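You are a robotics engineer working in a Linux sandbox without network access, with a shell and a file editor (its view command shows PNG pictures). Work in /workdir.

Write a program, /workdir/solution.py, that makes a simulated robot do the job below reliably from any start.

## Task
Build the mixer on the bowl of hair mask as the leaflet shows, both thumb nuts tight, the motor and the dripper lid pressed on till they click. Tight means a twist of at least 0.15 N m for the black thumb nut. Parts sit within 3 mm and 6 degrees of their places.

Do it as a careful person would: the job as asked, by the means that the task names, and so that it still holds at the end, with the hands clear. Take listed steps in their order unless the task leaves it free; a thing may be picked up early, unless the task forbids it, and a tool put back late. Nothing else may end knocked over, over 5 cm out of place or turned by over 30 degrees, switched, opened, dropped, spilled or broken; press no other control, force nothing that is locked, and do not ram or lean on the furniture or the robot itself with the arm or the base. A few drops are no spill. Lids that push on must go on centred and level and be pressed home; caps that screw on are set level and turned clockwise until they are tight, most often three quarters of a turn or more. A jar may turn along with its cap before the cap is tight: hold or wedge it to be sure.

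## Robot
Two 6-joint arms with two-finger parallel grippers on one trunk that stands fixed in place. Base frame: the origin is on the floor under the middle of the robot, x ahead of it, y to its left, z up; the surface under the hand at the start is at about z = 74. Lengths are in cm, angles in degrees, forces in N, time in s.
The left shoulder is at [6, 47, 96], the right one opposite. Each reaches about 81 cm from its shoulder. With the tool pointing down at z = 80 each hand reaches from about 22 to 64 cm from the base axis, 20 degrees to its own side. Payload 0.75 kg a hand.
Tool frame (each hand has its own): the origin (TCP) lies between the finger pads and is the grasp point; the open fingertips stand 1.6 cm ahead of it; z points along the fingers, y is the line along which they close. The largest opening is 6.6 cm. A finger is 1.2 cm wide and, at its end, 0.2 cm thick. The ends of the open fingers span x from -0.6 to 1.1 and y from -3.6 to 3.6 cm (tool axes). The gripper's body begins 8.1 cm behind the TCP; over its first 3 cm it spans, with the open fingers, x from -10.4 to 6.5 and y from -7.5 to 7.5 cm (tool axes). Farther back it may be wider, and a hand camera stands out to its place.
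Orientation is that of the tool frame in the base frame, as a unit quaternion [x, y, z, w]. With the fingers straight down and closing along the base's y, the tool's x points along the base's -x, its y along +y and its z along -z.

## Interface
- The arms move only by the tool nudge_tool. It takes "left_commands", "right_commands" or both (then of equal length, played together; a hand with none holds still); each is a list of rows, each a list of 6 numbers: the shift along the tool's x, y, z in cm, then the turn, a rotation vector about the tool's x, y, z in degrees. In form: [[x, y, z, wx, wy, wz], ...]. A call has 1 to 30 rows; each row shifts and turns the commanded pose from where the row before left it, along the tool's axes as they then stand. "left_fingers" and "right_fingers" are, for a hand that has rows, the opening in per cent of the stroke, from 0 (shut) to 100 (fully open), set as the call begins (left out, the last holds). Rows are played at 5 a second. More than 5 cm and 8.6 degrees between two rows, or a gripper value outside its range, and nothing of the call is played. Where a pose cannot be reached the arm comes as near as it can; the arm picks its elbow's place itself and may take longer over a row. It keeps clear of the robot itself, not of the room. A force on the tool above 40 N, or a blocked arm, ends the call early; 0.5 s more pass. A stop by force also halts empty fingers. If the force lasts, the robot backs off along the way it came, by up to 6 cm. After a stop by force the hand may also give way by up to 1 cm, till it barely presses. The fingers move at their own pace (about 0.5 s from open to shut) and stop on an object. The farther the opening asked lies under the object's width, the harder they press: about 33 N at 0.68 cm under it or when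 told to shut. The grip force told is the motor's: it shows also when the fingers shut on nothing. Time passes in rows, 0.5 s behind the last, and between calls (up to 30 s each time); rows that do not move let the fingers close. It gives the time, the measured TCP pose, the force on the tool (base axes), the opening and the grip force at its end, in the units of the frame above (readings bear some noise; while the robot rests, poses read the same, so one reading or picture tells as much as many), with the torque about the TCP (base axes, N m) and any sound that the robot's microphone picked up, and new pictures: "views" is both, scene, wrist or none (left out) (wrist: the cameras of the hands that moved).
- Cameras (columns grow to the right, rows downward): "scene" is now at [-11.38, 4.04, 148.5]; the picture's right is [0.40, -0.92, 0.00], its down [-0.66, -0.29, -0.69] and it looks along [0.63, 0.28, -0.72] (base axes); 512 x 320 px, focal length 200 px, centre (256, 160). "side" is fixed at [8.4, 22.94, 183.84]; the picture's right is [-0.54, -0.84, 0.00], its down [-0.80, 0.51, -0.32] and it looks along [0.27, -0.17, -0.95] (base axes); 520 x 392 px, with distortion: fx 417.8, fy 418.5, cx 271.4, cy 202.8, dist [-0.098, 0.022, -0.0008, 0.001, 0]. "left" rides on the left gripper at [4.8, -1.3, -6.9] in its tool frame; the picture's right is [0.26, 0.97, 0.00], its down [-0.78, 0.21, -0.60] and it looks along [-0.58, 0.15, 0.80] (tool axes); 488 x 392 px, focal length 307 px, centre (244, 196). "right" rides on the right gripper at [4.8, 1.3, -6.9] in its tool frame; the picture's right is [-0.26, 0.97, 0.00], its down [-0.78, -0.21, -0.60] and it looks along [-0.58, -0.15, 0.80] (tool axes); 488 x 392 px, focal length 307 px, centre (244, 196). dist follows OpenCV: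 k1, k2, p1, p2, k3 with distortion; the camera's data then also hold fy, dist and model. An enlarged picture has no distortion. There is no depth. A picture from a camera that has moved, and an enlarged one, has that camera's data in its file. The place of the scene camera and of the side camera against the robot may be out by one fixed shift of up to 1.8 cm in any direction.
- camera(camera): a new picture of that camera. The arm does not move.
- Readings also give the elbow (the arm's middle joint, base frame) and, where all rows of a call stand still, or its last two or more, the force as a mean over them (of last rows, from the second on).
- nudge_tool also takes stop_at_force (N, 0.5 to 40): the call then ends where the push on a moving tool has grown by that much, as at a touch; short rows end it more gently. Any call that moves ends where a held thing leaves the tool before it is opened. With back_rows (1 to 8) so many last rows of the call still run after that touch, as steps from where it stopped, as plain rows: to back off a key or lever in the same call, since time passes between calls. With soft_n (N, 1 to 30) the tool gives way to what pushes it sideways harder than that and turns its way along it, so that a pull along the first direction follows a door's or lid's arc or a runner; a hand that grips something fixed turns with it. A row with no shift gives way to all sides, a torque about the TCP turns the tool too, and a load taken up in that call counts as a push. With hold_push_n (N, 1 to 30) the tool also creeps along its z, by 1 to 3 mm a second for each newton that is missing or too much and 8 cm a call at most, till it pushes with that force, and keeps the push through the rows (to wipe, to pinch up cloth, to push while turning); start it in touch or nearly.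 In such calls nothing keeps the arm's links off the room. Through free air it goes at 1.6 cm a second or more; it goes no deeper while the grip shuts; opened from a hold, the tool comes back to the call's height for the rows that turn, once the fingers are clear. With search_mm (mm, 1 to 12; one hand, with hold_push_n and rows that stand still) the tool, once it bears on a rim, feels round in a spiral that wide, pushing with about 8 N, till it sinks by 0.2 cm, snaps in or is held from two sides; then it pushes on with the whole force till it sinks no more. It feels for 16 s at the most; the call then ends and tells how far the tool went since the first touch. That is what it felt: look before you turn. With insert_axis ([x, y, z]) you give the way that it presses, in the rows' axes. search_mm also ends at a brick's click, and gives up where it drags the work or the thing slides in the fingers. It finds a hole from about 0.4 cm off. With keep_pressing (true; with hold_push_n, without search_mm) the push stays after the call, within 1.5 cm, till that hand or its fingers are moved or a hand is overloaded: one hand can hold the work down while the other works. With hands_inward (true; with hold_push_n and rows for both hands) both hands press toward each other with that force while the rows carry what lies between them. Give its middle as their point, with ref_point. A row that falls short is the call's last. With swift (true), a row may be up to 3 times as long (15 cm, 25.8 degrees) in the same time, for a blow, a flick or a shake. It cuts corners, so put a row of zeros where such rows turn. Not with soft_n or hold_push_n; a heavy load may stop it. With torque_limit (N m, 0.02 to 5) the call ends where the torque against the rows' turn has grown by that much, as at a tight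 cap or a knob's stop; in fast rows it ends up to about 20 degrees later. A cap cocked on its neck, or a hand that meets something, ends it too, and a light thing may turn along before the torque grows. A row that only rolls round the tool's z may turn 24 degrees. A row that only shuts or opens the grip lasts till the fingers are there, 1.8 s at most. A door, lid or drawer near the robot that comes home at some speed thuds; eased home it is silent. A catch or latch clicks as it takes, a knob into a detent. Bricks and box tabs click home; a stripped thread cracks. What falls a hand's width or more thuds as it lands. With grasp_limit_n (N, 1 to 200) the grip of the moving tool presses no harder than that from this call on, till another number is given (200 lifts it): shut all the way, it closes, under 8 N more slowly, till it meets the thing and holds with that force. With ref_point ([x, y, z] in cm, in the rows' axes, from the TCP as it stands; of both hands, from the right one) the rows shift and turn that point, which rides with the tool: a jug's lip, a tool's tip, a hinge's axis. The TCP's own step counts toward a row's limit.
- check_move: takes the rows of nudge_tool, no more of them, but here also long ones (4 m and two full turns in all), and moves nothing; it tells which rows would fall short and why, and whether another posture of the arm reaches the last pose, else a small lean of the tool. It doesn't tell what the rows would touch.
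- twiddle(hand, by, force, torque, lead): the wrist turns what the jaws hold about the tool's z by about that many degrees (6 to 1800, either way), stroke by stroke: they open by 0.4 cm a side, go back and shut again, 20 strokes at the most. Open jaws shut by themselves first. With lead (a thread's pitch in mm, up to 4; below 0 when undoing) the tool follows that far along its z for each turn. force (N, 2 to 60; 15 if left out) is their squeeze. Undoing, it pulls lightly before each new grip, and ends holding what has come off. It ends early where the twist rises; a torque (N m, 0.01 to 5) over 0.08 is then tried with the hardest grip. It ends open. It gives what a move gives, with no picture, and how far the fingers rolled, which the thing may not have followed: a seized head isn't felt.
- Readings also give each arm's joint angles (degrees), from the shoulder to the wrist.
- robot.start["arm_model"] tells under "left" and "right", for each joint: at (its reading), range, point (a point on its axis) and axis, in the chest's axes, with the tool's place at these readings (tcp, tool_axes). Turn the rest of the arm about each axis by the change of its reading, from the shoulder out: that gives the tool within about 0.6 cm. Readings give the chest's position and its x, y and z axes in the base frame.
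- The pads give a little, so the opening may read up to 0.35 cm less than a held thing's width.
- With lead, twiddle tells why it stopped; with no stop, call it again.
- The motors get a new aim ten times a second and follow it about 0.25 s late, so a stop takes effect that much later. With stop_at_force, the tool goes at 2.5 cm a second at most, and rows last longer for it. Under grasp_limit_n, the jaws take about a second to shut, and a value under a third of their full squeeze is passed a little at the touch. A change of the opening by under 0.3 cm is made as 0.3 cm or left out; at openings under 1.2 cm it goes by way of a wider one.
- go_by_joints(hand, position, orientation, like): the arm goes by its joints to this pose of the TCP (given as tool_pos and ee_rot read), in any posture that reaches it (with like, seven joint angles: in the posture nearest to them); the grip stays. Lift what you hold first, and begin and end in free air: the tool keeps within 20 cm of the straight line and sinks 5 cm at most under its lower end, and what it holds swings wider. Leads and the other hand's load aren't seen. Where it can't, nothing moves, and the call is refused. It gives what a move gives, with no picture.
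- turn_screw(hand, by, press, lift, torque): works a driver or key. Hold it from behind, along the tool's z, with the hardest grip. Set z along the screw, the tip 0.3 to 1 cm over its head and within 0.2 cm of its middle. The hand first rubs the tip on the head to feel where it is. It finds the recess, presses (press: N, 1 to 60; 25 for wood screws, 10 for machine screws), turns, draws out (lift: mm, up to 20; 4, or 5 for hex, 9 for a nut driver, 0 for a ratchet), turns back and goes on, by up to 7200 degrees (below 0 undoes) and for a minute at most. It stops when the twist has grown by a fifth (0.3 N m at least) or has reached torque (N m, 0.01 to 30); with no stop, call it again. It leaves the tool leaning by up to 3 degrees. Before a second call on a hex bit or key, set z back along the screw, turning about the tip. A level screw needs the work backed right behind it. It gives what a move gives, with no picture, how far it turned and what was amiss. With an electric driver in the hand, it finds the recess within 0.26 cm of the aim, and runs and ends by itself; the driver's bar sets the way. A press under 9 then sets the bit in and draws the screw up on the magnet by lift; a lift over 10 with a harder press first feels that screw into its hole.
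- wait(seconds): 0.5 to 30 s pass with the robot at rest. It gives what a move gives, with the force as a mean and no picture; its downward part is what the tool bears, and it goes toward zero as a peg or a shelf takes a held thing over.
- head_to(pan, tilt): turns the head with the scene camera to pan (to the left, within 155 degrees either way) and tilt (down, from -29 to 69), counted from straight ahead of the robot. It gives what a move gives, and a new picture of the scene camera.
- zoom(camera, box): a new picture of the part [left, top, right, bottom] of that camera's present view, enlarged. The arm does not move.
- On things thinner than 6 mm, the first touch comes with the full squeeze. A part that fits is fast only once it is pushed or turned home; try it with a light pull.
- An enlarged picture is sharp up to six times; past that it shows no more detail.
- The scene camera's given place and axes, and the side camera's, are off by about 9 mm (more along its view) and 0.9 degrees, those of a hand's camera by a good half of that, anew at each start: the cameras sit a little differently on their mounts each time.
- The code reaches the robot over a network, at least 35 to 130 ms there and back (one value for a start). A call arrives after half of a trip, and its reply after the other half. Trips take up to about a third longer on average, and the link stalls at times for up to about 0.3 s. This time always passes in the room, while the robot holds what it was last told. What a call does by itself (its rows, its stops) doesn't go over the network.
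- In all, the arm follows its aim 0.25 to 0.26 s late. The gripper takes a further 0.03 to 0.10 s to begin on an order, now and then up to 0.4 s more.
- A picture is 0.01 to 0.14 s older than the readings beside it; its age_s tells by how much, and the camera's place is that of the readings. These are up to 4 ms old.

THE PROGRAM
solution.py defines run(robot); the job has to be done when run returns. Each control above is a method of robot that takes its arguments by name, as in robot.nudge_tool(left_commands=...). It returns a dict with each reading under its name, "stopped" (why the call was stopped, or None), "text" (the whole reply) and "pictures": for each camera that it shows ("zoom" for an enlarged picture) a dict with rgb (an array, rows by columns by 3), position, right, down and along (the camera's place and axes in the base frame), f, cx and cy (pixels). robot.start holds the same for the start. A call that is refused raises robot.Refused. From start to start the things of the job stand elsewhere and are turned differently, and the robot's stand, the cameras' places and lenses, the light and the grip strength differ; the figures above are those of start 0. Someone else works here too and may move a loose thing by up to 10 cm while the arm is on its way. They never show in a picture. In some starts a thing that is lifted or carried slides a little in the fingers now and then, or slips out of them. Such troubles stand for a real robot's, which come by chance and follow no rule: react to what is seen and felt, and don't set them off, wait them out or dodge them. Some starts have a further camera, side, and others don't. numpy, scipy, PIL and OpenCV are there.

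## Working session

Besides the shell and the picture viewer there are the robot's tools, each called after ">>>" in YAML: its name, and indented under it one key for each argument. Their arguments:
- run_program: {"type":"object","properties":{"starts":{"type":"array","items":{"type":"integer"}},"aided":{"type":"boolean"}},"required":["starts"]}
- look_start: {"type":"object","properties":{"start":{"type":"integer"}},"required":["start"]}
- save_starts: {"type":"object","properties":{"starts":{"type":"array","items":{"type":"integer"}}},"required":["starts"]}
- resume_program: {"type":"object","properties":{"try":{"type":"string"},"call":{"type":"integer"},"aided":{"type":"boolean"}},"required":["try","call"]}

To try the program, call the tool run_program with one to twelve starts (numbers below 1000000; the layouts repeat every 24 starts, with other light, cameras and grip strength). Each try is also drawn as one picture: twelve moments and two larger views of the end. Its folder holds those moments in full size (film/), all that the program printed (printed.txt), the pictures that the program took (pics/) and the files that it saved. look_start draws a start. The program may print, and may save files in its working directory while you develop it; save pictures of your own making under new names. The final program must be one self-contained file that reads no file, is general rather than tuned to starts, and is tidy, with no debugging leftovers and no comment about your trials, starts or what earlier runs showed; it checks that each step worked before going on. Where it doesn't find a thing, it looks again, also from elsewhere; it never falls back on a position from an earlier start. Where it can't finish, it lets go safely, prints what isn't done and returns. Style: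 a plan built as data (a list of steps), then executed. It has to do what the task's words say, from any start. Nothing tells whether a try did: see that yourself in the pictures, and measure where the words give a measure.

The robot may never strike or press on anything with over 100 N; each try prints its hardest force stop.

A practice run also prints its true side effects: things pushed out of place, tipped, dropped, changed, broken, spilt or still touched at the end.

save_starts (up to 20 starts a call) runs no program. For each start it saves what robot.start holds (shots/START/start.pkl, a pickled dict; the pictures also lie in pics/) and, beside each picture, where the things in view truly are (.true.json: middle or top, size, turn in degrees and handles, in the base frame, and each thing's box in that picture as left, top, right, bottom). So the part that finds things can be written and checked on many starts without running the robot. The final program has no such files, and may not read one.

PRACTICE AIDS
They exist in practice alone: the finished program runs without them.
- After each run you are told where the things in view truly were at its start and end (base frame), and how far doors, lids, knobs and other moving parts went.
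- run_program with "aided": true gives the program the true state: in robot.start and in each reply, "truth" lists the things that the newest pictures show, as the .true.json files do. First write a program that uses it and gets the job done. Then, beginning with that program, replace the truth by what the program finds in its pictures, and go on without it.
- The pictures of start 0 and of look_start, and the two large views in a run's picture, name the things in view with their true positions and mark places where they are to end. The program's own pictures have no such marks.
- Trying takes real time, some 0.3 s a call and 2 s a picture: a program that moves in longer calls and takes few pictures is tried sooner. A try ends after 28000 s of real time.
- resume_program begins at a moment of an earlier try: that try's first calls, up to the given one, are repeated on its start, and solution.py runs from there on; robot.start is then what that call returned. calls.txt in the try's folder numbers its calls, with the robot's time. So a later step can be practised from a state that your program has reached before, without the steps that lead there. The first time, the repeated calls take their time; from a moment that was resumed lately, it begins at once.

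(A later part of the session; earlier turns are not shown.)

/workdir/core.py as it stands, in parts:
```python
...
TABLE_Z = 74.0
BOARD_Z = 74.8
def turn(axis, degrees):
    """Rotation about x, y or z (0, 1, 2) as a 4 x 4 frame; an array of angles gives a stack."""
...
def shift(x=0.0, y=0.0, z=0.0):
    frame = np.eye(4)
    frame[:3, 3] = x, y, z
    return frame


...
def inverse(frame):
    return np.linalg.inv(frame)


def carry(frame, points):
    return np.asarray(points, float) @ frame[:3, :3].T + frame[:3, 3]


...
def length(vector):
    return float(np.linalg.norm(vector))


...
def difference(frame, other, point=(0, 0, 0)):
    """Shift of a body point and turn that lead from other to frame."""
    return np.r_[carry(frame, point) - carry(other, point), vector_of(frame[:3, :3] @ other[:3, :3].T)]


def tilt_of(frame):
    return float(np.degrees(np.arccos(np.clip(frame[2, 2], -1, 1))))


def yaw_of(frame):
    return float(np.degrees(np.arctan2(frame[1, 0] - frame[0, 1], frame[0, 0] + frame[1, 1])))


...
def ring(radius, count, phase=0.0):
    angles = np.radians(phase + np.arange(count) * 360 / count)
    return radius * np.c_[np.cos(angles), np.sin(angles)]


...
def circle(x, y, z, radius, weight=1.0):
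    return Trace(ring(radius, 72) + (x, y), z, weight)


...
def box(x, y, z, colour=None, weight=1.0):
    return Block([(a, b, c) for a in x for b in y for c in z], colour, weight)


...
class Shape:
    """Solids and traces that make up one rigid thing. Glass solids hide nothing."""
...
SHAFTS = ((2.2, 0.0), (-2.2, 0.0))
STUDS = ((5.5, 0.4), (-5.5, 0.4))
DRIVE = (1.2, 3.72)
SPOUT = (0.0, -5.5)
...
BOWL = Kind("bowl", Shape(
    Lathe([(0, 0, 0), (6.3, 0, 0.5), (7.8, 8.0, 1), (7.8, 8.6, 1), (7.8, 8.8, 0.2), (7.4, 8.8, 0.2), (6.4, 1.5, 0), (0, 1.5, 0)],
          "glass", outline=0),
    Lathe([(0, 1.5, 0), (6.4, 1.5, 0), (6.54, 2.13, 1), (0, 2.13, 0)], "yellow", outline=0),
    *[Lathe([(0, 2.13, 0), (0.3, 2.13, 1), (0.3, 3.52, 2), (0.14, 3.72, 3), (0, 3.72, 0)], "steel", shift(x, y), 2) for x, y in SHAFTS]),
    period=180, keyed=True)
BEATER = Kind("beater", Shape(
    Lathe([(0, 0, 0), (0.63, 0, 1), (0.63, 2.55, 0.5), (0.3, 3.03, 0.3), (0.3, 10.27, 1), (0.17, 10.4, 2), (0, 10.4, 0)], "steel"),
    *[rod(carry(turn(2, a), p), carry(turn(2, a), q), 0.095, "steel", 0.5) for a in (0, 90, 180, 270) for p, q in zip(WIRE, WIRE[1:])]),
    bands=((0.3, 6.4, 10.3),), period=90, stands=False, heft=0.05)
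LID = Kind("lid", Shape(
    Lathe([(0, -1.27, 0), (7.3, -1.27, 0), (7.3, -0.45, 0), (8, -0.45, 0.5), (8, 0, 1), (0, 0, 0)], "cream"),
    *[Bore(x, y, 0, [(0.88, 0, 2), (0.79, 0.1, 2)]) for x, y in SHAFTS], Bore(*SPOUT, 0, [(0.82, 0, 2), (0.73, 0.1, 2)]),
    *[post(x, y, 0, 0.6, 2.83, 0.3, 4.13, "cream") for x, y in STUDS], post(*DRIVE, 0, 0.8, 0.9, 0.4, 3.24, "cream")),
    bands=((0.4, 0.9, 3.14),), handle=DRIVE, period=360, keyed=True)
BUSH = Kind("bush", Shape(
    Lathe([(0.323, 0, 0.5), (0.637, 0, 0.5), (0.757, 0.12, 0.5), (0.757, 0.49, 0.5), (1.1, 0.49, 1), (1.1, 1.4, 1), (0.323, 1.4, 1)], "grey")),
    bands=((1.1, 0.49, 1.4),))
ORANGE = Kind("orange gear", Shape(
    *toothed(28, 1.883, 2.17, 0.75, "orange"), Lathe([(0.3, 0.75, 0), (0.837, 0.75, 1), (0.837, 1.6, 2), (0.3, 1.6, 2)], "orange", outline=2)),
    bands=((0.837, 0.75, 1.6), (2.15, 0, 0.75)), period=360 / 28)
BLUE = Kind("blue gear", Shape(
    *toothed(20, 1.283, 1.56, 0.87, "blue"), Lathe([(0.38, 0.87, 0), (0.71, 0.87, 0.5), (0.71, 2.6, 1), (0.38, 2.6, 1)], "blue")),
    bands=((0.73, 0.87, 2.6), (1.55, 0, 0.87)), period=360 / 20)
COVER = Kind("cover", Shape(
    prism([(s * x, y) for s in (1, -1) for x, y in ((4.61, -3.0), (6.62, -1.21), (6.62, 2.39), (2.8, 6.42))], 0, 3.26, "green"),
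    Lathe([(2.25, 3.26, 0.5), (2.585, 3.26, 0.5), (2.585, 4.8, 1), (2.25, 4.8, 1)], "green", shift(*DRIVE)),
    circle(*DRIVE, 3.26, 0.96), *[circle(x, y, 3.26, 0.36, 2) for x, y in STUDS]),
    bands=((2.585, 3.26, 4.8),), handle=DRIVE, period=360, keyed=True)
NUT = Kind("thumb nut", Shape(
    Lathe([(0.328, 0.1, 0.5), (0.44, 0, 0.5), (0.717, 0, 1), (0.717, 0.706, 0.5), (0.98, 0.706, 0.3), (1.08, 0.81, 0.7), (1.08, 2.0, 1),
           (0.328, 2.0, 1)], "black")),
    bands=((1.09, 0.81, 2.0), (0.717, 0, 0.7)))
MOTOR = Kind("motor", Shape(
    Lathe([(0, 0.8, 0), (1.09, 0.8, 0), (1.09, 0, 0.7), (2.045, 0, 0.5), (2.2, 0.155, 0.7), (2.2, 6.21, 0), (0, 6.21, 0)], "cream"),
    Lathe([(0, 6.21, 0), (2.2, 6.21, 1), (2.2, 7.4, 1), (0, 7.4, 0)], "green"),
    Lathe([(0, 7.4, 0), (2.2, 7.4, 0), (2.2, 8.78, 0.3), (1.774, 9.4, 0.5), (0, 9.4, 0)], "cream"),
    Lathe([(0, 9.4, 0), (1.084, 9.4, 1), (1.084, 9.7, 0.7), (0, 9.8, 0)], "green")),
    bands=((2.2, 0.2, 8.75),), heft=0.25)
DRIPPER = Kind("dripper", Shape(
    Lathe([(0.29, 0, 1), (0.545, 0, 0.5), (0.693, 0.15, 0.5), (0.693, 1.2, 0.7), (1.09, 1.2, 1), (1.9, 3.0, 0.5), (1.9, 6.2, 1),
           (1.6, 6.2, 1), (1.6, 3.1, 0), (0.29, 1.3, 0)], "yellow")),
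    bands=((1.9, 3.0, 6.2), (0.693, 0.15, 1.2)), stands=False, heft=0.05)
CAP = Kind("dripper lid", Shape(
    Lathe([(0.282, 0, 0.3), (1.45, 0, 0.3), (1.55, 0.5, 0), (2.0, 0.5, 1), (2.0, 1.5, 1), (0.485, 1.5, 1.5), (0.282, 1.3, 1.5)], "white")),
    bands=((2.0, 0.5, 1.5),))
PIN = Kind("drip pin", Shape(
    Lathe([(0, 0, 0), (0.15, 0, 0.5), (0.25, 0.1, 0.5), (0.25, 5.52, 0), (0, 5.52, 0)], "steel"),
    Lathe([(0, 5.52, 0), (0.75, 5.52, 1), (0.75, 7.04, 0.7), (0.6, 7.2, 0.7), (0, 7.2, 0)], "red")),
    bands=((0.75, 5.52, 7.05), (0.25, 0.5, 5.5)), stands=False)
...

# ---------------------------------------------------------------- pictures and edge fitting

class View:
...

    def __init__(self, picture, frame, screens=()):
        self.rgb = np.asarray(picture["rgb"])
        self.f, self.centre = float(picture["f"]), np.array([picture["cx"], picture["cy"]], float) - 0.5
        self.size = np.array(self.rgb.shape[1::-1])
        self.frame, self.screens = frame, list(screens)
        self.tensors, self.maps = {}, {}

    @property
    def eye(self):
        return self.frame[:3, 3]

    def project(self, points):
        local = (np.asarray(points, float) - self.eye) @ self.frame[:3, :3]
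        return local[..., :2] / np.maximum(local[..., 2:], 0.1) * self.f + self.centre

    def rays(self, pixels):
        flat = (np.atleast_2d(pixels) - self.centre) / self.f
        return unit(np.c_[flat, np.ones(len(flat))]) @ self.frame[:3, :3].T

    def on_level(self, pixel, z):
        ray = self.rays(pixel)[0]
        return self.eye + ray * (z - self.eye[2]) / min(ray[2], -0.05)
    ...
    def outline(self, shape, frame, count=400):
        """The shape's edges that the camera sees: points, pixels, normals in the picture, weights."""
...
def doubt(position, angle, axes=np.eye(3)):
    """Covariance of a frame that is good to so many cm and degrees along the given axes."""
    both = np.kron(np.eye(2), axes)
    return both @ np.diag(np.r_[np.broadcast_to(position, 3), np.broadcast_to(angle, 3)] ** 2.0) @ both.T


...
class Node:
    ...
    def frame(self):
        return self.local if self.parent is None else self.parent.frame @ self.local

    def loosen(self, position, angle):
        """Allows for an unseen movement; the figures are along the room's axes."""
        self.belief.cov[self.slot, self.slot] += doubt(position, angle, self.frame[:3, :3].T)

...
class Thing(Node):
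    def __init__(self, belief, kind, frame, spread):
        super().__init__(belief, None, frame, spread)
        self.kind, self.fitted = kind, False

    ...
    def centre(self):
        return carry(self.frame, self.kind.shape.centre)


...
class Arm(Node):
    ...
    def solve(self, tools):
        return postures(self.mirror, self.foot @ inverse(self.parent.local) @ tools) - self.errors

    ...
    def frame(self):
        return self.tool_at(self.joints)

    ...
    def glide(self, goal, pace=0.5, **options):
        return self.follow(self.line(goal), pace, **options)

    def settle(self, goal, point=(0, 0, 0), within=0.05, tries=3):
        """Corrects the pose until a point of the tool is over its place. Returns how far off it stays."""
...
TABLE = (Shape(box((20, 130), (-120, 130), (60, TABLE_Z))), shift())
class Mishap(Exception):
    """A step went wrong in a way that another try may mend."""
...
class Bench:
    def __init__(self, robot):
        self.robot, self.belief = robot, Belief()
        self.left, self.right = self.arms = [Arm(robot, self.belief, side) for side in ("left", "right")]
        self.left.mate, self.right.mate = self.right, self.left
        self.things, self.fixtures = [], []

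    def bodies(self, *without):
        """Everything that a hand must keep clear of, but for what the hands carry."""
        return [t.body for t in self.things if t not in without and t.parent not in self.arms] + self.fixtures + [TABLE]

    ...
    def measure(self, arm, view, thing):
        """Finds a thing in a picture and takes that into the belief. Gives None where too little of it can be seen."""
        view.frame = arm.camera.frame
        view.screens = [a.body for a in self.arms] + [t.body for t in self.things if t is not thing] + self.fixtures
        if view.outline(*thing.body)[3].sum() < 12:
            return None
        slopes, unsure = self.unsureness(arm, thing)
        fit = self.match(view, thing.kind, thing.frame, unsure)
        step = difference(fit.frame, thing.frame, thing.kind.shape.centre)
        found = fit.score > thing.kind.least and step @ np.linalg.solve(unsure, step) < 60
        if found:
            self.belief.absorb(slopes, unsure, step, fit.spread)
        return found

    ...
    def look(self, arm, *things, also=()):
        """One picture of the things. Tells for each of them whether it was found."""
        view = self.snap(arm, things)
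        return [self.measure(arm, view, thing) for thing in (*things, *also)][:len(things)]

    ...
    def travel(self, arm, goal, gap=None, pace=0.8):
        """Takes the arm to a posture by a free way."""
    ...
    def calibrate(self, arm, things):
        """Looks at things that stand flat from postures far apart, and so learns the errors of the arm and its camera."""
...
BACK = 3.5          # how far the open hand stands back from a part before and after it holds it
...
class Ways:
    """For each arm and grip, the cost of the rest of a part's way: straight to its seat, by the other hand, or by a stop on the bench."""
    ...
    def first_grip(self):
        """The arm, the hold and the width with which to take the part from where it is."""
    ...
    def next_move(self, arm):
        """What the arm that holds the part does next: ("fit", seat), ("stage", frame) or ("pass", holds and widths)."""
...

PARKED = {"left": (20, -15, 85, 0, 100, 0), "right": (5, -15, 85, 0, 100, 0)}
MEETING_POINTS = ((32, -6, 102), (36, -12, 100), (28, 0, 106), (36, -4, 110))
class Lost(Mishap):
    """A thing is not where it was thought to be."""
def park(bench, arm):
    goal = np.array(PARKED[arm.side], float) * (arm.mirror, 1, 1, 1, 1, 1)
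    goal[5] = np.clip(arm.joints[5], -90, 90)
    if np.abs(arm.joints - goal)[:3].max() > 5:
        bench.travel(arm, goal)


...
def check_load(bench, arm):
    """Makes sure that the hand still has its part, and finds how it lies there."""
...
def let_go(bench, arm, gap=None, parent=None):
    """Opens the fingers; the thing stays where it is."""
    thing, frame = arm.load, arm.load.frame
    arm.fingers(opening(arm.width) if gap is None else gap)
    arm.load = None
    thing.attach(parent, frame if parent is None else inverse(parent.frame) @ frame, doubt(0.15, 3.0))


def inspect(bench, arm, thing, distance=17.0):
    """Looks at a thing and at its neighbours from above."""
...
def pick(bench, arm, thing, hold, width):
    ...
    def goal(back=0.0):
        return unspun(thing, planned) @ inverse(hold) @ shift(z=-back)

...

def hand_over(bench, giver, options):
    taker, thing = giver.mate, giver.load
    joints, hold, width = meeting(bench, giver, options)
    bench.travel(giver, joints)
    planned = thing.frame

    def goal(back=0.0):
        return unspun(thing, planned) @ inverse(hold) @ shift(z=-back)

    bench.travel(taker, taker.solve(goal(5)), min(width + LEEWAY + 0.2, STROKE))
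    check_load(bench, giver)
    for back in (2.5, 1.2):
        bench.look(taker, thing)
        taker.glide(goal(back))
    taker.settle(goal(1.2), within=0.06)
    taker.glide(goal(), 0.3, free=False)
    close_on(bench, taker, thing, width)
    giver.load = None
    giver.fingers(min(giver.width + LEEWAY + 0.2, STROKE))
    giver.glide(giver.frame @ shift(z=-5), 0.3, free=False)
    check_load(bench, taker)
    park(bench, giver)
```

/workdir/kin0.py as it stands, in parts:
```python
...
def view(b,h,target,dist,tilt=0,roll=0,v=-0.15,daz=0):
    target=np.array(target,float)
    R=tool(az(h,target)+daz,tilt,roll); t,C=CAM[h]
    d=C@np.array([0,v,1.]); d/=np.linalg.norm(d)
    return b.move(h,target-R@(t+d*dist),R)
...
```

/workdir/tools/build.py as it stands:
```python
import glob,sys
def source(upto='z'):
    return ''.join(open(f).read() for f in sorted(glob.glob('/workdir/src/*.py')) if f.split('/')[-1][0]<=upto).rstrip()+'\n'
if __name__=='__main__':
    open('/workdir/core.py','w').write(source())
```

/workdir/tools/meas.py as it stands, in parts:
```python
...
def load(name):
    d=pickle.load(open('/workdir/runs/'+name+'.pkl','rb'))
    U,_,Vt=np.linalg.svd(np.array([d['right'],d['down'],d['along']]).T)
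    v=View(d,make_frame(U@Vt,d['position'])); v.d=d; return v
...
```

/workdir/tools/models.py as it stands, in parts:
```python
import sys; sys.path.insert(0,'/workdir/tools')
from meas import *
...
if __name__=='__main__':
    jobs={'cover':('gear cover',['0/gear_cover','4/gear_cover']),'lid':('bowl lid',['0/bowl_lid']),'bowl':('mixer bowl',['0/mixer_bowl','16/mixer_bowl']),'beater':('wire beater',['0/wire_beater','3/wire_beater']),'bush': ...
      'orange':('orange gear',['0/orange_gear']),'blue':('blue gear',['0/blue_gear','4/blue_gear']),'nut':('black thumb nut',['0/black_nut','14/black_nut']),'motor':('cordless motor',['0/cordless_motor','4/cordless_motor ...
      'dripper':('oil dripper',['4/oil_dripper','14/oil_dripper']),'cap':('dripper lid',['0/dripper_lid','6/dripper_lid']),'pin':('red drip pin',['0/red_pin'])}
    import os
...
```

```bash
cd /workdir; python3 - <<'E'
p='/workdir/src/j_hands.py'; s=open(p).read()
s=s.replace('''PARKED = {"left": (20, -15, 85, 0, 100, 0), "right": (5, -15, 85, 0, 100, 0)}''','''PARKED = {"left": (-20, -15, 100, 0, 85, 0), "right": (-5, -15, 100, 0, 85, 0)}''')
s=s.replace("float) * (arm.mirror, 1, 1, 1, 1, 1)","float)")
open(p,'w').write(s)
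E
cat > src/k_fit.py <<'E'
# ---------------------------------------------------------------- fitting a part

PROBES = np.vstack([np.zeros((1, 2)), ring(0.12, 4, 45), ring(0.22, 8), ring(0.34, 8, 22)])
STEP_DOWN = 0.45
BLOCKED = 0.25


def seat_error(bench, thing, step, seat):
    """How far a part is from its seat: sideways, upward and in angle."""
    miss = inverse(bench.fitted[step.base].frame @ seat) @ thing.frame
    angle = max(tilt_of(miss), abs(yaw_of(miss)) if thing.kind.keyed else 0)
    return length(miss[:2, 3]), float(miss[2, 3]), angle


class Descent:
    """The way of a held part down on to its seat."""

    def __init__(self, bench, arm, step, seat):
        self.bench, self.arm, self.step, self.seat = bench, arm, step, seat
        self.thing, self.base = arm.load, bench.fitted[step.base]
        self.aside = np.zeros(2)

    def tool(self, height):
        place = self.base.frame @ self.seat @ shift(z=height)
        if self.step.guide:
            shaft = self.bench.fitted[self.step.guide].frame
            top = carry(shaft, (0, 0, min(carry(inverse(shaft), place[:3, 3])[2], BEATER.shape.hull[:, 2].max())))
            place = shift(*(top - place[:3, 3])[:2] * np.clip((height - 0.6) / (self.step.entry - 1.2), 0, 1)) @ place
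        return shift(*self.aside) @ place @ inverse(self.thing.local)

    @property
    def height(self):
        return seat_error(self.bench, self.thing, self.step, self.seat)[1]

    def hover(self, height, within=0.04):
        self.arm.glide(self.tool(height))
        self.arm.settle(self.tool(height), self.thing.local[:3, 3], within)

    def line_up(self):
        bench, arm = self.bench, self.arm
        guide = [bench.fitted[self.step.guide]] if self.step.guide else []
        self.hover(self.step.entry + 1.5, 0.1)
        self.base.root.loosen((0.1, 0.1, 0), (0, 0, 0.5))
        check_load(bench, arm)
        if bench.look(arm, self.base, also=guide + [self.thing])[0] is False:
            raise Lost(self.base.root)
        self.hover(self.step.entry + 0.3)

    def sink(self, height):
        """Goes down to a height, and tells whether the part got there."""
        self.arm.glide(self.tool(height), 0.15, free=False)
        return self.height < height + BLOCKED

    def feel_down(self, end=0.0):
        """Lowers the part step by step. Where it is held up, lifts it a little and tries again a hair to the side."""
        probes, aim = iter(PROBES[1:]), self.height
        while self.height > end + 0.15:
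            aim = max(min(aim, self.height) - STEP_DOWN, end - 0.2)
            if not self.sink(aim) and self.height > end + 0.15:
                stuck = self.height
                self.arm.glide(self.tool(stuck + 0.3), 0.3, free=False)
                self.aside = next(probes, None)
                if self.aside is None:
                    self.aside = np.zeros(2)
                    raise Mishap(f"the {self.thing.kind.name} does not go on")
                self.arm.settle(self.tool(stuck + 0.2), self.thing.local[:3, 3], 0.04, 2)
                aim = stuck


def lay(descent):
    descent.feel_down()
    descent.sink(-0.25)


def fit(bench, arm, step, seat):
    thing, descent = arm.load, Descent(bench, arm, step, seat)
    bench.travel(arm, arm.solve(descent.tool(step.entry + 2)))
    descent.line_up()
    step.finish(descent)
    arm.glide(descent.tool(descent.height), 0.2, free=False)
    let_go(bench, arm, parent=descent.base)
    arm.glide(arm.frame @ shift(z=-BACK), 0.4, free=False)
    bench.look(arm, descent.base, thing)
    bench.look(arm, thing)


E
cat > src/m_job.py <<'E'
# ---------------------------------------------------------------- the job


@dataclass
class Step:
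    name: str
    kind: Kind
    base: str             # the fitted part that carries it
    seats: tuple          # its frame in that part's; either one where there are two
    entry: float          # how far above its seat it first may touch
    finish: object = lay
    slant: float = 110    # the greatest angle between the hand and the part's axis
    guide: str = ""       # the shaft that it slides down on


PLAN = [
    *[Step(f"beater {n}", BEATER, "bowl", (shift(*xy, 1.6),), 2.2) for n, xy in enumerate(SHAFTS, 1)],
    Step("lid", LID, "bowl", (shift(z=9.25), shift(z=9.25) @ turn(2, 180)), 4.0),
    *[Step(f"bush {n}", BUSH, "lid", (shift(*xy, -0.49),), 3.3, guide=f"beater {n}") for n, xy in enumerate(SHAFTS, 1)],
    *[Step(f"orange gear {n}", ORANGE, "lid", (shift(*xy, 0.91),), 1.9, guide=f"beater {n}") for n, xy in enumerate(SHAFTS, 1)],
    Step("blue gear", BLUE, "lid", (shift(*DRIVE, 0.9),), 2.4),
    Step("cover", COVER, "lid", (shift(),), 4.2),
    *[Step(f"thumb nut {n}", NUT, "lid", (shift(*xy, 3.26),), 0.9, slant=5) for n, xy in enumerate(STUDS, 1)],
    Step("motor", MOTOR, "cover", (shift(*DRIVE, 3.26),), 1.6, slant=50),
    Step("dripper", DRIPPER, "lid", (shift(*SPOUT, -1.2),), 1.2),
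    Step("dripper lid", CAP, "dripper", (shift(z=5.7),), 0.5, slant=50),
    Step("drip pin", PIN, "dripper lid", (shift(z=1.5 - 5.52),), 5.6),
]


def bring(bench, thing, step):
    """Takes a part from where it lies to the hand that can fit it. Gives that arm and the seat."""
    ways = Ways(bench, thing, step)
    for _ in range(8):
        arm = next((arm for arm in bench.arms if arm.load), None)
        if arm is None:
            arm = ways.first_grip()[0]
            park(bench, arm.mate)
            inspect(bench, arm, thing)
            arm, hold, width = ways.first_grip()
            park(bench, arm.mate)
            pick(bench, arm, thing, hold, width)
        move, target = ways.next_move(arm)
        if move == "fit":
            return arm, target
        {"stage": stage, "pass": hand_over}[move](bench, arm, target)
    raise Mishap(f"the {thing.kind.name} does not get to its place")


def perform(bench, step):
    thing = min((t for t in bench.things if t.kind is step.kind and t not in bench.fitted.values()), key=lambda t: length(t.centre - bench.bowl.centre))
    base = bench.fitted[step.base]
    inspect(bench, bench.left, base)
    arm, seat = bring(bench, thing, step)
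    fit(bench, arm, step, seat)
    bench.fitted[step.name] = thing
    if step.kind is LID and seat[0, 0] < 0:
        bench.fitted["beater 1"], bench.fitted["beater 2"] = bench.fitted["beater 2"], bench.fitted["beater 1"]
    return thing, seat
E
python3 - <<'E'
p='/workdir/src/e_belief.py'; s=open(p).read()
s=s.replace("self.kind, self.fitted = kind, False","self.kind = kind")
s=s.replace('''    @property
    def body(self):
        return self.kind''','''    @property
    def root(self):
        return self.parent.root if isinstance(self.parent, Thing) else self

    @property
    def body(self):
        return self.kind''')
open(p,'w').write(s)
p='/workdir/src/h_bench.py'; s=open(p).read()
s=s.replace('''        self.things, self.fixtures = [], []
''','''        self.things, self.boards, self.fixtures, self.fitted = [], [], [], {}

    @property
    def bowl(self):
        return self.fitted["bowl"]
''')
s=s.replace("+ self.fixtures + [TABLE]","+ self.boards + self.fixtures + [TABLE]")
s=s.replace("found = fit.score > thing.kind.least and step @ np.linalg.solve(unsure, step) < 60","found = bool(fit.score > thing.kind.least and step @ np.linalg.solve(unsure, step) < 60)")
open(p,'w').write(s)
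E
cat > harness.py <<'E'
"""Development wrappers: logging, overlays, checkpoints."""
import sys,os,time,pickle,io,json,glob
sys.path.insert(0,'/workdir')
import core
from core import *
np.set_printoptions(precision=2,suppress=True,linewidth=200)
KINDS={k.name:k for k in vars(core).values() if isinstance(k,Kind)}
TRUE={'mixer bowl':BOWL,'bowl lid':LID,'wire beater':BEATER,'grey bush':BUSH,'orange gear':ORANGE,'blue gear':BLUE,'gear cover':COVER,'black thumb nut':NUT,'cordless motor':MOTOR,'oil dripper':DRIPPER,'dripper lid':CAP,'red drip pin':PIN}
class S: n=0; robot=None; out=None; truth=[]; pic=0; save=True; t0=time.time()
def log(*a):
    if S.out is None: S.out=open('log.txt','w')
    print('%4d'%S.n,*a,file=S.out,flush=True)
class Spy:
    def __init__(s,robot): s.r=robot; s.start=robot.start; s.Refused=robot.Refused; S.robot=s
    def __getattr__(s,name):
        def f(**k):
            S.n+=1
            try: r=getattr(s.r,name)(**k)
            except s.Refused as e: log('REFUSED',name,str(e)[:200]); raise
            if r.get('truth'): S.truth=r['truth']
            extra=[l for l in r['text'].split('\n') if l and not l.startswith(('left','right','time_s','chest','head pan','zoom','scene','picture'))]
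            if r['stopped'] or (extra and name not in('zoom',)): log('   !',name,r['stopped'] or '',[e[:220] for e in extra if e!=r['stopped']])
            return r
        return f
def overlay(view,shape,frames,name):
    out=[view.outline(shape,T,500)[1] for T in frames]; px=np.vstack(out)
    if not len(px): return
    lo,hi=np.maximum(px.min(0)-25,0).astype(int),np.minimum(px.max(0)+25,view.size).astype(int)
    k=400/max(hi-lo); im=cv2.resize(view.rgb[lo[1]:hi[1],lo[0]:hi[0]],None,fx=k,fy=k,interpolation=cv2.INTER_CUBIC)
    im=(255*(im/255.)**0.75).astype(np.uint8)
    for P,c in zip(out,[(255,0,255),(0,255,255)]):
        for p in P[::1 if c[0] else 3]:
            x,y=(p-lo+0.5)*k-0.5; cv2.circle(im,(int(x*8),int(y*8)),7,c,-1,cv2.LINE_AA,3)
    os.makedirs('m',exist_ok=True); cv2.imwrite('m/%04d_%s.jpg'%(S.n,name.replace(' ','')),im[::-1,::-1,::-1])
def true_of(thing):
    c=[t for t in S.truth if TRUE.get(t['name']) is thing.kind]
    return min(c,key=lambda t:length(thing.centre-t['centre'])) if c else None
def wrap_(owner,name,after=None,before=None):
    old=getattr(owner,name)
    def new(*a,**k):
        if before: before(*a,**k)
        r=old(*a,**k)
        if after: after(r,*a,**k)
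        return r
    setattr(owner,name,new)
def on_match(fit,bench,view,kind,frame,unsure):
    d=difference(fit.frame,frame,kind.shape.centre)
    S.last='%s score %.2f seen %d step %s chi %.0f'%(kind.name,fit.score,fit.seen,d,d@np.linalg.solve(unsure,d))
    if kind.name=='fingers': log('  m',S.last)
    elif S.save: overlay(view,kind.shape,[fit.frame,frame],kind.name)
def on_measure(r,bench,arm,view,thing):
    if r is None: log('  m',thing.kind.name,'hidden'); return
    t=true_of(thing)
    log('  m' if r else '  m FAIL',arm.side[0],S.last,*(['true',thing.centre-t['centre'],'tilt %.1f/%d'%(tilt_of(thing.frame),t['tilt'])] if t else []))
wrap_(Bench,'match',on_match); wrap_(Bench,'measure',on_measure)
wrap_(Bench,'route',lambda r,b,arm,goal,gap=None: log(' travel',arm.side,goal.round(),'short %.1f'%r[1]))
wrap_(Arm,'settle',lambda r,arm,goal,point=(0,0,0),*a,**k: log('  settle',difference(arm.frame,goal,point)))
wrap_(Arm,'fingers',lambda r,arm,gap,**k: log('  fingers',arm.side,gap,'->',arm.gap,arm.reply[arm.side+'_grip_force']))
wrap_(core.Descent,'sink',lambda r,d,h: log('  sink to %.2f at %.2f'%(h,d.height),'aside',d.aside,'off',difference(d.arm.frame,d.tool(d.height),d.thing.local[:3,3]),'F',d.arm.reply[d.arm.side+'_force'],'gap',d.arm.gap))
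def pitch(hold): return round(float(np.degrees(np.arctan2(-hold[0,2],-hold[2,2]))))
wrap_(core,'pick',before=lambda b,arm,thing,hold,width: log('PICK',arm.side,thing.kind.name,'pitch',pitch(hold),'w',width,'at',thing.centre))
wrap_(core,'stage',before=lambda b,arm,frame: log('STAGE',arm.side,frame[:3,3]))
wrap_(core,'hand_over',before=lambda b,arm,o: log('PASS',arm.side,[pitch(h) for h,w in o]))
wrap_(core,'fit',before=lambda b,arm,step,seat: log('FIT',arm.side,step.name,'pitch',pitch(arm.load.local)))
class P(pickle.Pickler):
    def persistent_id(s,o):
        if isinstance(o,Kind): return o.name
        if isinstance(o,Spy): return 'robot'
class U(pickle.Unpickler):
    def persistent_load(s,i): return S.robot if i=='robot' else KINDS[i]
def checkpoint(bench,tag):
    os.makedirs('ck',exist_ok=True)
    for a in bench.arms: a.reply={k:v for k,v in a.reply.items() if k!='pictures'}
    with open('ck/%s.pkl'%tag,'wb') as f: P(f).dump((bench,S.n))
    log('CHECKPOINT',tag,'call',S.n,'real %.0f cpu %.0f'%(time.time()-S.t0,time.process_time()))
def restore(path):
    bench,S.n=U(open(path,'rb')).load(); return bench
def true_things(start):
    T={}
    for f in glob.glob('/workdir/shots/%d/pics/*.true.json'%start):
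        for t in json.load(open(f))['things']: T[(t['name'],tuple(t['centre']))]=t
    return list(T.values())
E
python3 tools/build.py; python3 -c "
from harness import *
for t in true_things(0): print(t['name'],t['centre'],t['yaw'],t['tilt'],t['size'])
"; grep -n "motor\|tilt" tools/models.py | cut -c1-260 | tail -8; head -c 1500 runs/008_start0/calls.txt
```

```text
mixer bowl [46.6, 19.0, 78.4] -99.0 0 [15.6, 15.6, 8.8]
wire beater [34.2, 56.9, 80.0] -25.0 0 [4.2, 4.2, 10.4]
orange gear [33.9, -25.6, 75.4] 122.0 17 [4.3, 4.3, 1.6]
wire beater [35.0, 37.4, 80.0] -135.0 0 [4.2, 4.2, 10.4]
grey bush [41.6, 59.8, 75.5] -95.0 0 [2.2, 2.1, 1.4]
orange gear [57.9, -23.8, 75.6] 105.0 0 [4.3, 4.3, 1.6]
bowl lid [50.5, 39.7, 77.5] 78.0 0 [16.0, 16.0, 5.4]
blue gear [37.4, -6.7, 76.1] 91.0 0 [3.1, 3.1, 2.6]
gear cover [45.4, -6.2, 77.2] -92.0 0 [13.2, 9.4, 4.8]
oil dripper [57.8, 2.2, 77.1] 139.0 0 [3.8, 3.8, 6.2]
red drip pin [57.3, -18.1, 78.7] -92.0 0 [1.5, 1.5, 7.2]
black thumb nut [55.7, -14.8, 75.8] -109.0 0 [2.2, 2.2, 2.0]
black thumb nut [37.0, -1.3, 75.8] -4.0 0 [2.2, 2.2, 2.0]
cordless motor [47.2, -23.2, 77.0] 74.0 90 [4.4, 4.4, 9.8]
dripper lid [60.6, -12.1, 75.5] -97.0 0 [4.0, 4.0, 1.5]
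parts board [46.5, -11.7, 77.3] -92.0 0 [27.0, 31.0, 6.6]
30:def motor(c,b1,b2,z1,r1,z2,br,bz,rr):
32:motor.p=dict(c=.15,b1=6.3,b2=7.4,z1=8.7,r1=1.7,z2=9.4,br=1.0,bz=9.7,rr=.95); motor.z=-4.9
48:      'orange':('orange gear',['0/orange_gear']),'blue':('blue gear',['0/blue_gear','4/blue_gear']),'nut':('black thumb nut',['0/black_nut','14/black_nut']),'motor':('cordless motor',['0/cordless_motor','4/cordless_motor','6/cordless_motor']),
58:                if t['tilt'] in (0,180): Rs=[turn(2,t['yaw']+d)@turn(0,t['tilt']) for d in ((-4,-2,0,2,4,6) if nm in('orange','blue','lid','bowl','beater','cover') else (0,))]
59:                else: Rs=[turn(2,a)@turn(1,t['tilt'])@turn(2,45) for a in range(0,360,8)]
1 2.4 s nudge_tool
2 5.5 s nudge_tool
3 5.6 s camera
4 8.6 s nudge_tool
5 8.6 s camera
6 8.8 s zoom
7 8.9 s zoom
8 8.9 s zoom
9 9.0 s zoom
10 12.3 s nudge_tool
11 12.4 s camera
12 12.5 s zoom
13 12.6 s zoom
14 12.7 s zoom
15 12.7 s zoom
16 16.9 s nudge_tool
17 16.9 s camera
18 17.1 s zoom
19 17.1 s zoom
20 17.2 s zoom
21 17.3 s zoom
22 21.0 s nudge_tool
23 21.1 s camera
24 21.2 s zoom
25 21.3 s zoom
26 21.4 s zoom
27 21.4 s zoom
28 24.8 s nudge_tool
29 24.8 s camera
30 25.0 s zoom
31 25.1 s zoom
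32 25.1 s zoom
33 25.2 s zoom
34 29.3 s nudge_tool
35 29.4 s camera
36 29.5 s zoom
37 29.6 s zoom
38 29.7 s zoom
39 29.7 s zoom
40 33.5 s nudge_tool
41 33.5 s camera
42 33.7 s zoom
43 33.7 s zoom
44 33.8 s zoom
45 33.9 s zoom
46 37.0 s nudge_tool
47 37.1 s camera
48 37.2 s zoom
49 37.3 s zoom
50 37.4 s zoom
51 37.5 s zoom
52 42.0 s nudge_tool
53 42.0 s camera
54 42.2 s zoom
55 42.3 s zoom
56 42.3 s zoom
57 42.4 s zoom
58 45.5 s nudge_tool
59 45.6 s camera
60 45.7 s zoom
61 45.8 s zoom
62 45.9 s zoom
63 46.0 s zoom
64 49.3 s nudge_tool
65 49.3 s camera
66 49.5 s zoom
67 49.6 s zoom
68 49.7 s zoom
69 49.7 s zoom
70 53.9 s nudge_tool
71 53.9 s camera
72 54.1 s zoom
73 54.2 s zoom
74 54.2 s zoom
75 54.3 s zoom
76 58.0 s nudge_tool
77 58.1 s camera
78 58.3 s zoom
79 58.3 s zoom
80 58.4 s zoom
81 58.5 s zoom
82 61.4 s nudge_tool
83 61.5 s camera
84 61.6 s zoom
85 61.7 s zoom
86 61.8 s zoom
87 61.9 s zoom
88 65.9 s nudge_tool
89 66.0 s camera
90 66.1 s zoom
91 66.2 s zoom
92 66.3 s zoom
93 6
```

```bash
cd /workdir; cat > exp0.py <<'E'
from harness import *
def aided_bench(robot):
    b=Bench(robot); T={}
    def grab():
        for t in S.truth: T[(t['name'],tuple(np.round(np.array(t['centre'])/2)))]=t
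    S.truth=robot.start['truth']; grab()
    for a in b.arms: park(b,a)
    robot.head_to(pan=15,tilt=50); grab()
    robot.zoom(camera='scene',box=[80,80,260,200]); grab(); robot.zoom(camera='scene',box=[230,100,410,220]); grab()
    for t in T.values():
        log(t['name'],t['centre'],t['yaw'],t['tilt'],t['size'])
        c=np.array(t['centre'])
        if t['name'] in TRUE:
            k=TRUE[t['name']]; R=turn(2,t['yaw'])
            if t['tilt']==90: R=turn(2,t['yaw']+90)@turn(1,90)
            flat=t['tilt']==0
            th=Thing(b.belief,k,shift(*c)@R@shift(*-k.shape.centre),doubt((.5,.5,.05) if flat else .5,(.3,.3,3) if flat else 12)); b.things.append(th)
            if k is BOWL: b.fitted['bowl']=th
        elif t['name']=='parts board':
            w,h,_=t['size']; b.boards.append((Shape(box((-w/2,w/2),(-h/2,h/2),(TABLE_Z,BOARD_Z))),shift(c[0],c[1])@turn(2,t['yaw'])))
    b.fixtures.append((Shape(box((68,90),(-5,42),(74,101))),shift()))
    pin=[t for t in b.things if t.kind is PIN][0]
    b.fixtures.append((Shape(box((-1.1,1.1),(-1.1,1.1),(74.8,80.6))),shift(*pin.centre[:2])))
    return b
def find(b,k): return [t for t in b.things if t.kind is k][0]
E
cat > solution.py <<'E'
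import sys; sys.path.insert(0,'/workdir')
from exp0 import *
def run(robot):
    robot=Spy(robot); b=aided_bench(robot)
    b.calibrate(b.left,[find(b,LID),b.bowl]); log('errors',b.left.errors,difference(b.left.camera.local,b.left.lens)); park(b,b.left)
    b.calibrate(b.right,[find(b,COVER)]); log('errors',b.right.errors,difference(b.right.camera.local,b.right.lens)); park(b,b.right)
    checkpoint(b,'cal')
    for step in PLAN[:2]:
        perform(b,step); checkpoint(b,step.name)
E
python3 tools/build.py
```

```text
(no output)
```

>>> run_program:
  starts: [0]
  aided: true

```text
start 0: the program crashed; ended at 17 s after 9 calls; force stops 0; side effects: none; picture: runs/014_start0/film.png
truly, at the start (base frame, cm): mixer bowl middle [46.6, 19.0, 78.4], turned -99.0 degrees; wire beater middle [34.2, 56.9, 80.0], turned -25.0 degrees; orange gear middle [33.9, -25.6, 75.4], turned 122.0 degrees; wire beater middle [35.0, 37.4, 80.0], turned -135.0 degrees; grey bush middle [41.6, 59.8, 75.5], turned -95.0 degrees; orange gear middle [57.9, -23.8, 75.6], turned 105.0 degrees; bowl lid middle [50.5, 39.7, 77.5], turned 78.0 degrees; blue gear middle [37.4, -6.7, 76.1], turned 91.0 degrees; gear cover middle [45.4, -6.2, 77.2], turned -92.0 degrees; oil dripper middle [57.8, 2.2, 77.1], turned 139.0 degrees; red drip pin middle [57.3, -18.1, 78.7], turned -92.0 degrees; black thumb nut middle [55.7, -14.8, 75.8], turned -109.0 degrees; black thumb nut middle [37.0, -1.3, 75.8], turned -4.0 degrees; cordless motor middle [47.2, -23.2, 77.0], turned 74.0 degrees; dripper lid middle [60.6, -12.1, 75.5], turned -97.0 degrees; parts board middle [46.5, -11.7, 77.3], turned -92.0 degrees
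truly, at the end (base frame, cm): mixer bowl middle [46.6, 19.0, 78.4], turned -99.0 degrees; wire beater middle [34.2, 56.9, 80.0], turned -25.0 degrees; orange gear middle [33.9, -25.6, 75.4], turned 122.0 degrees; wire beater middle [35.0, 37.4, 80.0], turned -135.0 degrees; grey bush middle [41.6, 59.8, 75.5], turned -95.0 degrees; orange gear middle [57.9, -23.8, 75.6], turned 105.0 degrees; bowl lid middle [50.5, 39.7, 77.5], turned 78.0 degrees; blue gear middle [37.4, -6.7, 76.1], turned 91.0 degrees; gear cover middle [45.4, -6.2, 77.2], turned -92.0 degrees; oil dripper middle [57.8, 2.2, 77.1], turned 139.0 degrees; red drip pin middle [57.3, -18.1, 78.7], turned -92.0 degrees; black thumb nut middle [55.7, -14.8, 75.8], turned -109.0 degrees; black thumb nut middle [37.0, -1.3, 75.8], turned -4.0 degrees; cordless motor middle [47.2, -23.2, 77.0], turned 74.0 degrees; dripper lid middle [60.6, -12.1, 75.5], turned -97.0 degrees; parts board middle [44.6, 50.5, 75.4], turned -91.0 degrees
Traceback (most recent call last):
  File "solution.py", line 5, in run
    b.calibrate(b.left,[find(b,LID),b.bowl]); log('errors',b.left.errors,difference(b.left.camera.local,b.left.lens)); park(b,b.left)
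    ~~~~~~~~~~~^^^^^^^^^^^^^^^^^^^^^^^^^^^^^
  File "/workdir/core.py", line 1190, in calibrate
    view = self.snap(arm)
  File "/workdir/core.py", line 1072, in snap
    picture = arm.call("zoom", camera=arm.side, box=np.r_[middle - half, middle + half].tolist())["pictures"]["zoom"]
              ~~~~~~~~^^^^^^^^^^^^^^^^^^^^^^^^^^^^^^^^^^^^^^^^^^^^^^^^^^^^^^^^^^^^^^^^^^^^^^^^^^^
  File "/workdir/core.py", line 815, in call
    self.note(reply)
    ~~~~~~~~~^^^^^^^
  File "/workdir/core.py", line 764, in note
    tool = make_frame(Rotation.from_quat(reply[self.side + "_ee_rot"]).as_matrix(), reply[self.side + "_tool_pos"])
                                         ~~~~~^^^^^^^^^^^^^^^^^^^^^^^
KeyError: 'left_ee_rot'
```

```bash
cd /workdir; sed -i 's|picture = arm.call("zoom", camera=arm.side,|picture = self.robot.zoom(camera=arm.side,|' src/h_bench.py; python3 tools/build.py; cat runs/014_start0/log.txt | cut -c1-150 | head -40
```

```text
   1  travel left [-20. -15. 100.   0.  85.  52.] short -0.5
   3  travel right [ -5. -15. 100.   0.  85.  39.] short -0.5
   7 mixer bowl [46.6, 19.0, 78.4] -99.0 0 [15.6, 15.6, 8.8]
   7 wire beater [34.2, 56.9, 80.0] -25.0 0 [4.2, 4.2, 10.4]
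   7 orange gear [33.9, -25.6, 75.4] 122.0 17 [4.3, 4.3, 1.6]
   7 wire beater [35.0, 37.4, 80.0] -135.0 0 [4.2, 4.2, 10.4]
   7 grey bush [41.6, 59.8, 75.5] -95.0 0 [2.2, 2.1, 1.4]
   7 orange gear [57.9, -23.8, 75.6] 105.0 0 [4.3, 4.3, 1.6]
   7 bowl lid [50.5, 39.7, 77.5] 78.0 0 [16.0, 16.0, 5.4]
   7 blue gear [37.4, -6.7, 76.1] 91.0 0 [3.1, 3.1, 2.6]
   7 gear cover [45.4, -6.2, 77.2] -92.0 0 [13.2, 9.4, 4.8]
   7 oil dripper [57.8, 2.2, 77.1] 139.0 0 [3.8, 3.8, 6.2]
   7 red drip pin [57.3, -18.1, 78.7] -92.0 0 [1.5, 1.5, 7.2]
   7 black thumb nut [55.7, -14.8, 75.8] -109.0 0 [2.2, 2.2, 2.0]
   7 black thumb nut [37.0, -1.3, 75.8] -4.0 0 [2.2, 2.2, 2.0]
   7 cordless motor [47.2, -23.2, 77.0] 74.0 90 [4.4, 4.4, 9.8]
   7 dripper lid [60.6, -12.1, 75.5] -97.0 0 [4.0, 4.0, 1.5]
   7 parts board [46.5, -11.7, 77.3] -92.0 0 [27.0, 31.0, 6.6]
   7 parts board [44.6, 50.5, 75.4] -91.0 0 [27.0, 31.0, 2.8]
   7 grey bush [27.8, 43.2, 74.9] -39.0 49 [2.2, 2.1, 1.4]
   7  travel left [10. 32. 70.  2. 93.  9.] short -0.5
```

>>> run_program:
  starts: [0]
  aided: true

```text
start 0: the program crashed; ended at 220 s after 67 calls; force stops 0; side effects: none; picture: runs/015_start0/film.png
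truly, at the start (base frame, cm): mixer bowl middle [46.6, 19.0, 78.4], turned -99.0 degrees; wire beater middle [34.2, 56.9, 80.0], turned -25.0 degrees; orange gear middle [33.9, -25.6, 75.4], turned 122.0 degrees; wire beater middle [35.0, 37.4, 80.0], turned -135.0 degrees; grey bush middle [41.6, 59.8, 75.5], turned -95.0 degrees; orange gear middle [57.9, -23.8, 75.6], turned 105.0 degrees; bowl lid middle [50.5, 39.7, 77.5], turned 78.0 degrees; blue gear middle [37.4, -6.7, 76.1], turned 91.0 degrees; gear cover middle [45.4, -6.2, 77.2], turned -92.0 degrees; oil dripper middle [57.8, 2.2, 77.1], turned 139.0 degrees; red drip pin middle [57.3, -18.1, 78.7], turned -92.0 degrees; black thumb nut middle [55.7, -14.8, 75.8], turned -109.0 degrees; black thumb nut middle [37.0, -1.3, 75.8], turned -4.0 degrees; cordless motor middle [47.2, -23.2, 77.0], turned 74.0 degrees; dripper lid middle [60.6, -12.1, 75.5], turned -97.0 degrees; parts board middle [46.5, -11.7, 77.3], turned -92.0 degrees
truly, at the end (base frame, cm): mixer bowl middle [46.6, 19.0, 78.4], turned -99.0 degrees; wire beater middle [34.2, 56.9, 80.0], turned -25.0 degrees; orange gear middle [33.9, -25.6, 75.4], turned 122.0 degrees; wire beater middle [35.0, 37.4, 80.0], turned -135.0 degrees; grey bush middle [41.6, 59.8, 75.5], turned -95.0 degrees; orange gear middle [57.9, -23.8, 75.6], turned 105.0 degrees; bowl lid middle [50.5, 39.7, 77.5], turned 78.0 degrees; blue gear middle [37.4, -6.7, 76.1], turned 91.0 degrees; gear cover middle [45.4, -6.2, 77.2], turned -92.0 degrees; oil dripper middle [57.8, 2.2, 77.1], turned 139.0 degrees; red drip pin middle [57.3, -18.1, 78.7], turned -92.0 degrees; black thumb nut middle [55.7, -14.8, 75.8], turned -109.0 degrees; black thumb nut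 middle [37.0, -1.3, 75.8], turned -4.0 degrees; cordless motor middle [47.2, -23.2, 77.0], turned 74.0 degrees; dripper lid middle [60.6, -12.1, 75.5], turned -97.0 degrees; parts board middle [46.5, -11.7, 77.3], turned -92.0 degrees
Traceback (most recent call last):
  File "solution.py", line 9, in run
    perform(b,step); checkpoint(b,step.name)
    ~~~~~~~^^^^^^^^
  File "/workdir/core.py", line 1628, in perform
    inspect(bench, bench.left, base)
    ~~~~~~~^^^^^^^^^^^^^^^^^^^^^^^^^
  File "/workdir/core.py", line 1410, in inspect
    raise Lost(thing)
core.Lost: <core.Thing object at 0x7fc09eaaf230>
```

```bash
cd /workdir; tail -n +21 runs/015_start0/log.txt | cut -c1-170; wc -l core.py; ls runs/015_start0/m
```

```text
   7  travel left [10. 32. 70.  2. 93.  9.] short -0.5
   9   m fingers score 0.73 seen 116 step [ 0.08 -0.27 -0.41 -0.64  0.19  0.  ] chi 3
   9   m lid hidden
   9   m bowl hidden
   9  travel left [  58.    9.  118.  -60.   44. -110.] short -0.5
  12   m fingers score 0.75 seen 128 step [ 0.01  0.   -0.04  0.1   0.12  0.08] chi 1
  12   m lid hidden
  12   m bowl hidden
  12  travel left [ -4.  -1. 129.  38.  38.  -1.] short -0.5
  16   m fingers score 0.72 seen 145 step [ 0.01  0.   -0.01  0.05 -0.08  0.06] chi 0
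  16   m lid hidden
  16   m bowl hidden
  16  travel left [  61.   45.   59.  -43.   91. -144.] short -0.5
  20   m fingers score 0.73 seen 116 step [-0.   -0.01  0.01  0.08 -0.02 -0.02] chi 0
  20   m lid hidden
  20   m bowl hidden
  20  travel left [ 15.  12. 101.  -5.  52. 138.] short -0.5
  24   m fingers score 0.81 seen 141 step [ 0.    0.   -0.   -0.08  0.1   0.08] chi 1
  24   m lid hidden
  24   m bowl hidden
  24  travel left [  20.   24.   82.   15.   69. -135.] short -0.5
  28   m fingers score 0.70 seen 123 step [-0.01 -0.01 -0.02 -0.03 -0.06  0.03] chi 0
  28   m lid hidden
  28   m bowl hidden
  28  travel left [ 17.   8. 109. -16.  57. -35.] short -0.5
  30   m fingers score 0.74 seen 116 step [-0.    0.    0.02  0.09  0.06  0.01] chi 1
  30   m lid hidden
  30   m bowl hidden
  30  travel left [ 26.  47.  40.  14.  97. 147.] short -0.5
  33   m fingers score 0.69 seen 148 step [-0.02  0.01 -0.04  0.07  0.03  0.  ] chi 2
  33   m lid hidden
  33   m bowl hidden
  33   m fingers score 0.73 seen 116 step [-0.    0.    0.02 -0.11  0.13 -0.02] chi 0
  33   m lid hidden
  33   m bowl hidden
  33   m fingers score 0.75 seen 128 step [ 0.02  0.01 -0.03  0.05  0.16  0.05] chi 1
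  33   m lid hidden
  33   m bowl hidden
  33   m fingers score 0.73 seen 145 step [ 0.    0.   -0.01  0.07 -0.06  0.06] chi 0
  33   m lid hidden
  33   m bowl hidden
  33   m fingers score 0.73 seen 116 step [-0.   -0.02  0.01  0.06 -0.   -0.01] chi 0
  33   m lid hidden
  33   m bowl hidden
  33   m fingers score 0.81 seen 141 step [ 0.    0.   -0.   -0.09  0.12  0.08] chi 1
  33   m lid hidden
  33   m bowl hidden
  33   m fingers score 0.70 seen 123 step [-0.01 -0.01 -0.02 -0.04 -0.07  0.04] chi 0
  33   m lid hidden
  33   m bowl hidden
  33   m fingers score 0.74 seen 116 step [-0.01  0.    0.02  0.1   0.05  0.01] chi 1
  33   m lid hidden
  33   m bowl hidden
  33   m fingers score 0.69 seen 148 step [-0.02  0.01 -0.04  0.06  0.04  0.  ] chi 2
  33   m lid hidden
  33   m bowl hidden
  33 errors [0. 0. 0. 0. 0. 0.] [ 0.2   0.19 -0.38 -0.58 -0.05 -0.16]
  33  travel left [-20. -15. 100.   0.  85.  90.] short -0.5
  34  travel right [ 46.  38.  61.  -0.  82. -14.] short -0.5
  36   m fingers score 0.71 seen 115 step [-0.05  0.15 -0.24  0.22 -0.18 -0.2 ] chi 1
  36   m cover hidden
  36  travel right [16. 35. 98. 76. 59. 85.] short -0.5
  39   m fingers score 0.78 seen 128 step [-0.01  0.03 -0.03 -0.13  0.15  0.05] chi 2
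  39   m cover hidden
  39  travel right [ 75.  30. 113. -81.  58.  16.] short -0.1
  43   m fingers score 0.77 seen 145 step [ 0.    0.   -0.    0.22 -0.08  0.09] chi 2
  43   m cover hidden
  43  travel right [ 49.  20.  97.  -4.  33. 142.] short -0.5
  46   m fingers score 0.86 seen 115 step [-0.    0.    0.02  0.07 -0.1   0.05] chi 1
  46   m cover hidden
  46  travel right [  42.   18.  101.    3.   31. -141.] short -0.5
  50   m fingers score 0.77 seen 141 step [ 0.    0.    0.   -0.01  0.07  0.04] chi 0
  50   m cover hidden
  50  travel right [ 24.  23. 111.  64.  46. -53.] short -0.5
  53   m fingers score 0.74 seen 122 step [ 0.01  0.02 -0.02  0.03  0.01  0.04] chi 1
  53   m cover hidden
  53  travel right [  51.   41.   55.  -12.   74. -157.] short -0.5
  56   m fingers score 0.83 seen 115 step [ 0.    0.    0.01 -0.02 -0.06  0.05] chi 0
  56   m cover hidden
  56  travel right [  76.   36.   96.  -74.   61. -116.] short -0.5
  58   m fingers score 0.69 seen 148 step [ 0.04 -0.02 -0.04  0.13  0.07 -0.07] chi 4
  58   m cover hidden
  58   m fingers score 0.71 seen 115 step [-0.   -0.01  0.02 -0.04  0.08  0.07] chi 0
  58   m cover hidden
  58   m fingers score 0.78 seen 128 step [-0.01  0.03 -0.03 -0.09  0.09  0.03] chi 1
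  58   m cover hidden
  58   m fingers score 0.77 seen 145 step [-0.    0.   -0.    0.19 -0.08  0.07] chi 1
  58   m cover hidden
  58   m fingers score 0.86 seen 115 step [-0.01  0.    0.02  0.08 -0.12  0.07] chi 1
  58   m cover hidden
  58   m fingers score 0.77 seen 141 step [ 0.    0.    0.   -0.01  0.06  0.04] chi 0
  58   m cover hidden
  58   m fingers score 0.74 seen 122 step [ 0.01  0.02 -0.02  0.02  0.01  0.05] chi 1
  58   m cover hidden
  58   m fingers score 0.83 seen 115 step [ 0.    0.    0.01 -0.02 -0.07  0.05] chi 0
  58   m cover hidden
  58   m fingers score 0.68 seen 148 step [ 0.04 -0.02 -0.04  0.12  0.06 -0.07] chi 3
  58   m cover hidden
  58 errors [0. 0. 0. 0. 0. 0.] [ 0.08 -0.15 -0.3  -0.11  0.37 -0.3 ]
  58  travel right [ -5. -15. 100.   0.  85. -90.] short -0.5
  60 CHECKPOINT cal call 60 real 141 cpu 2
  60  travel left [ 30.  37.  56.   8. 101.   1.] short -0.5
  63   m bowl hidden
  63  travel left [29. 31. 66. 14. 88. 58.] short -0.5
  65   m bowl hidden
  65  travel left [40. 27. 72. -0. 81. 70.] short -0.5
  67   m bowl hidden
1634 core.pyls: cannot access 'runs/015_start0/m': No such file or directory
```

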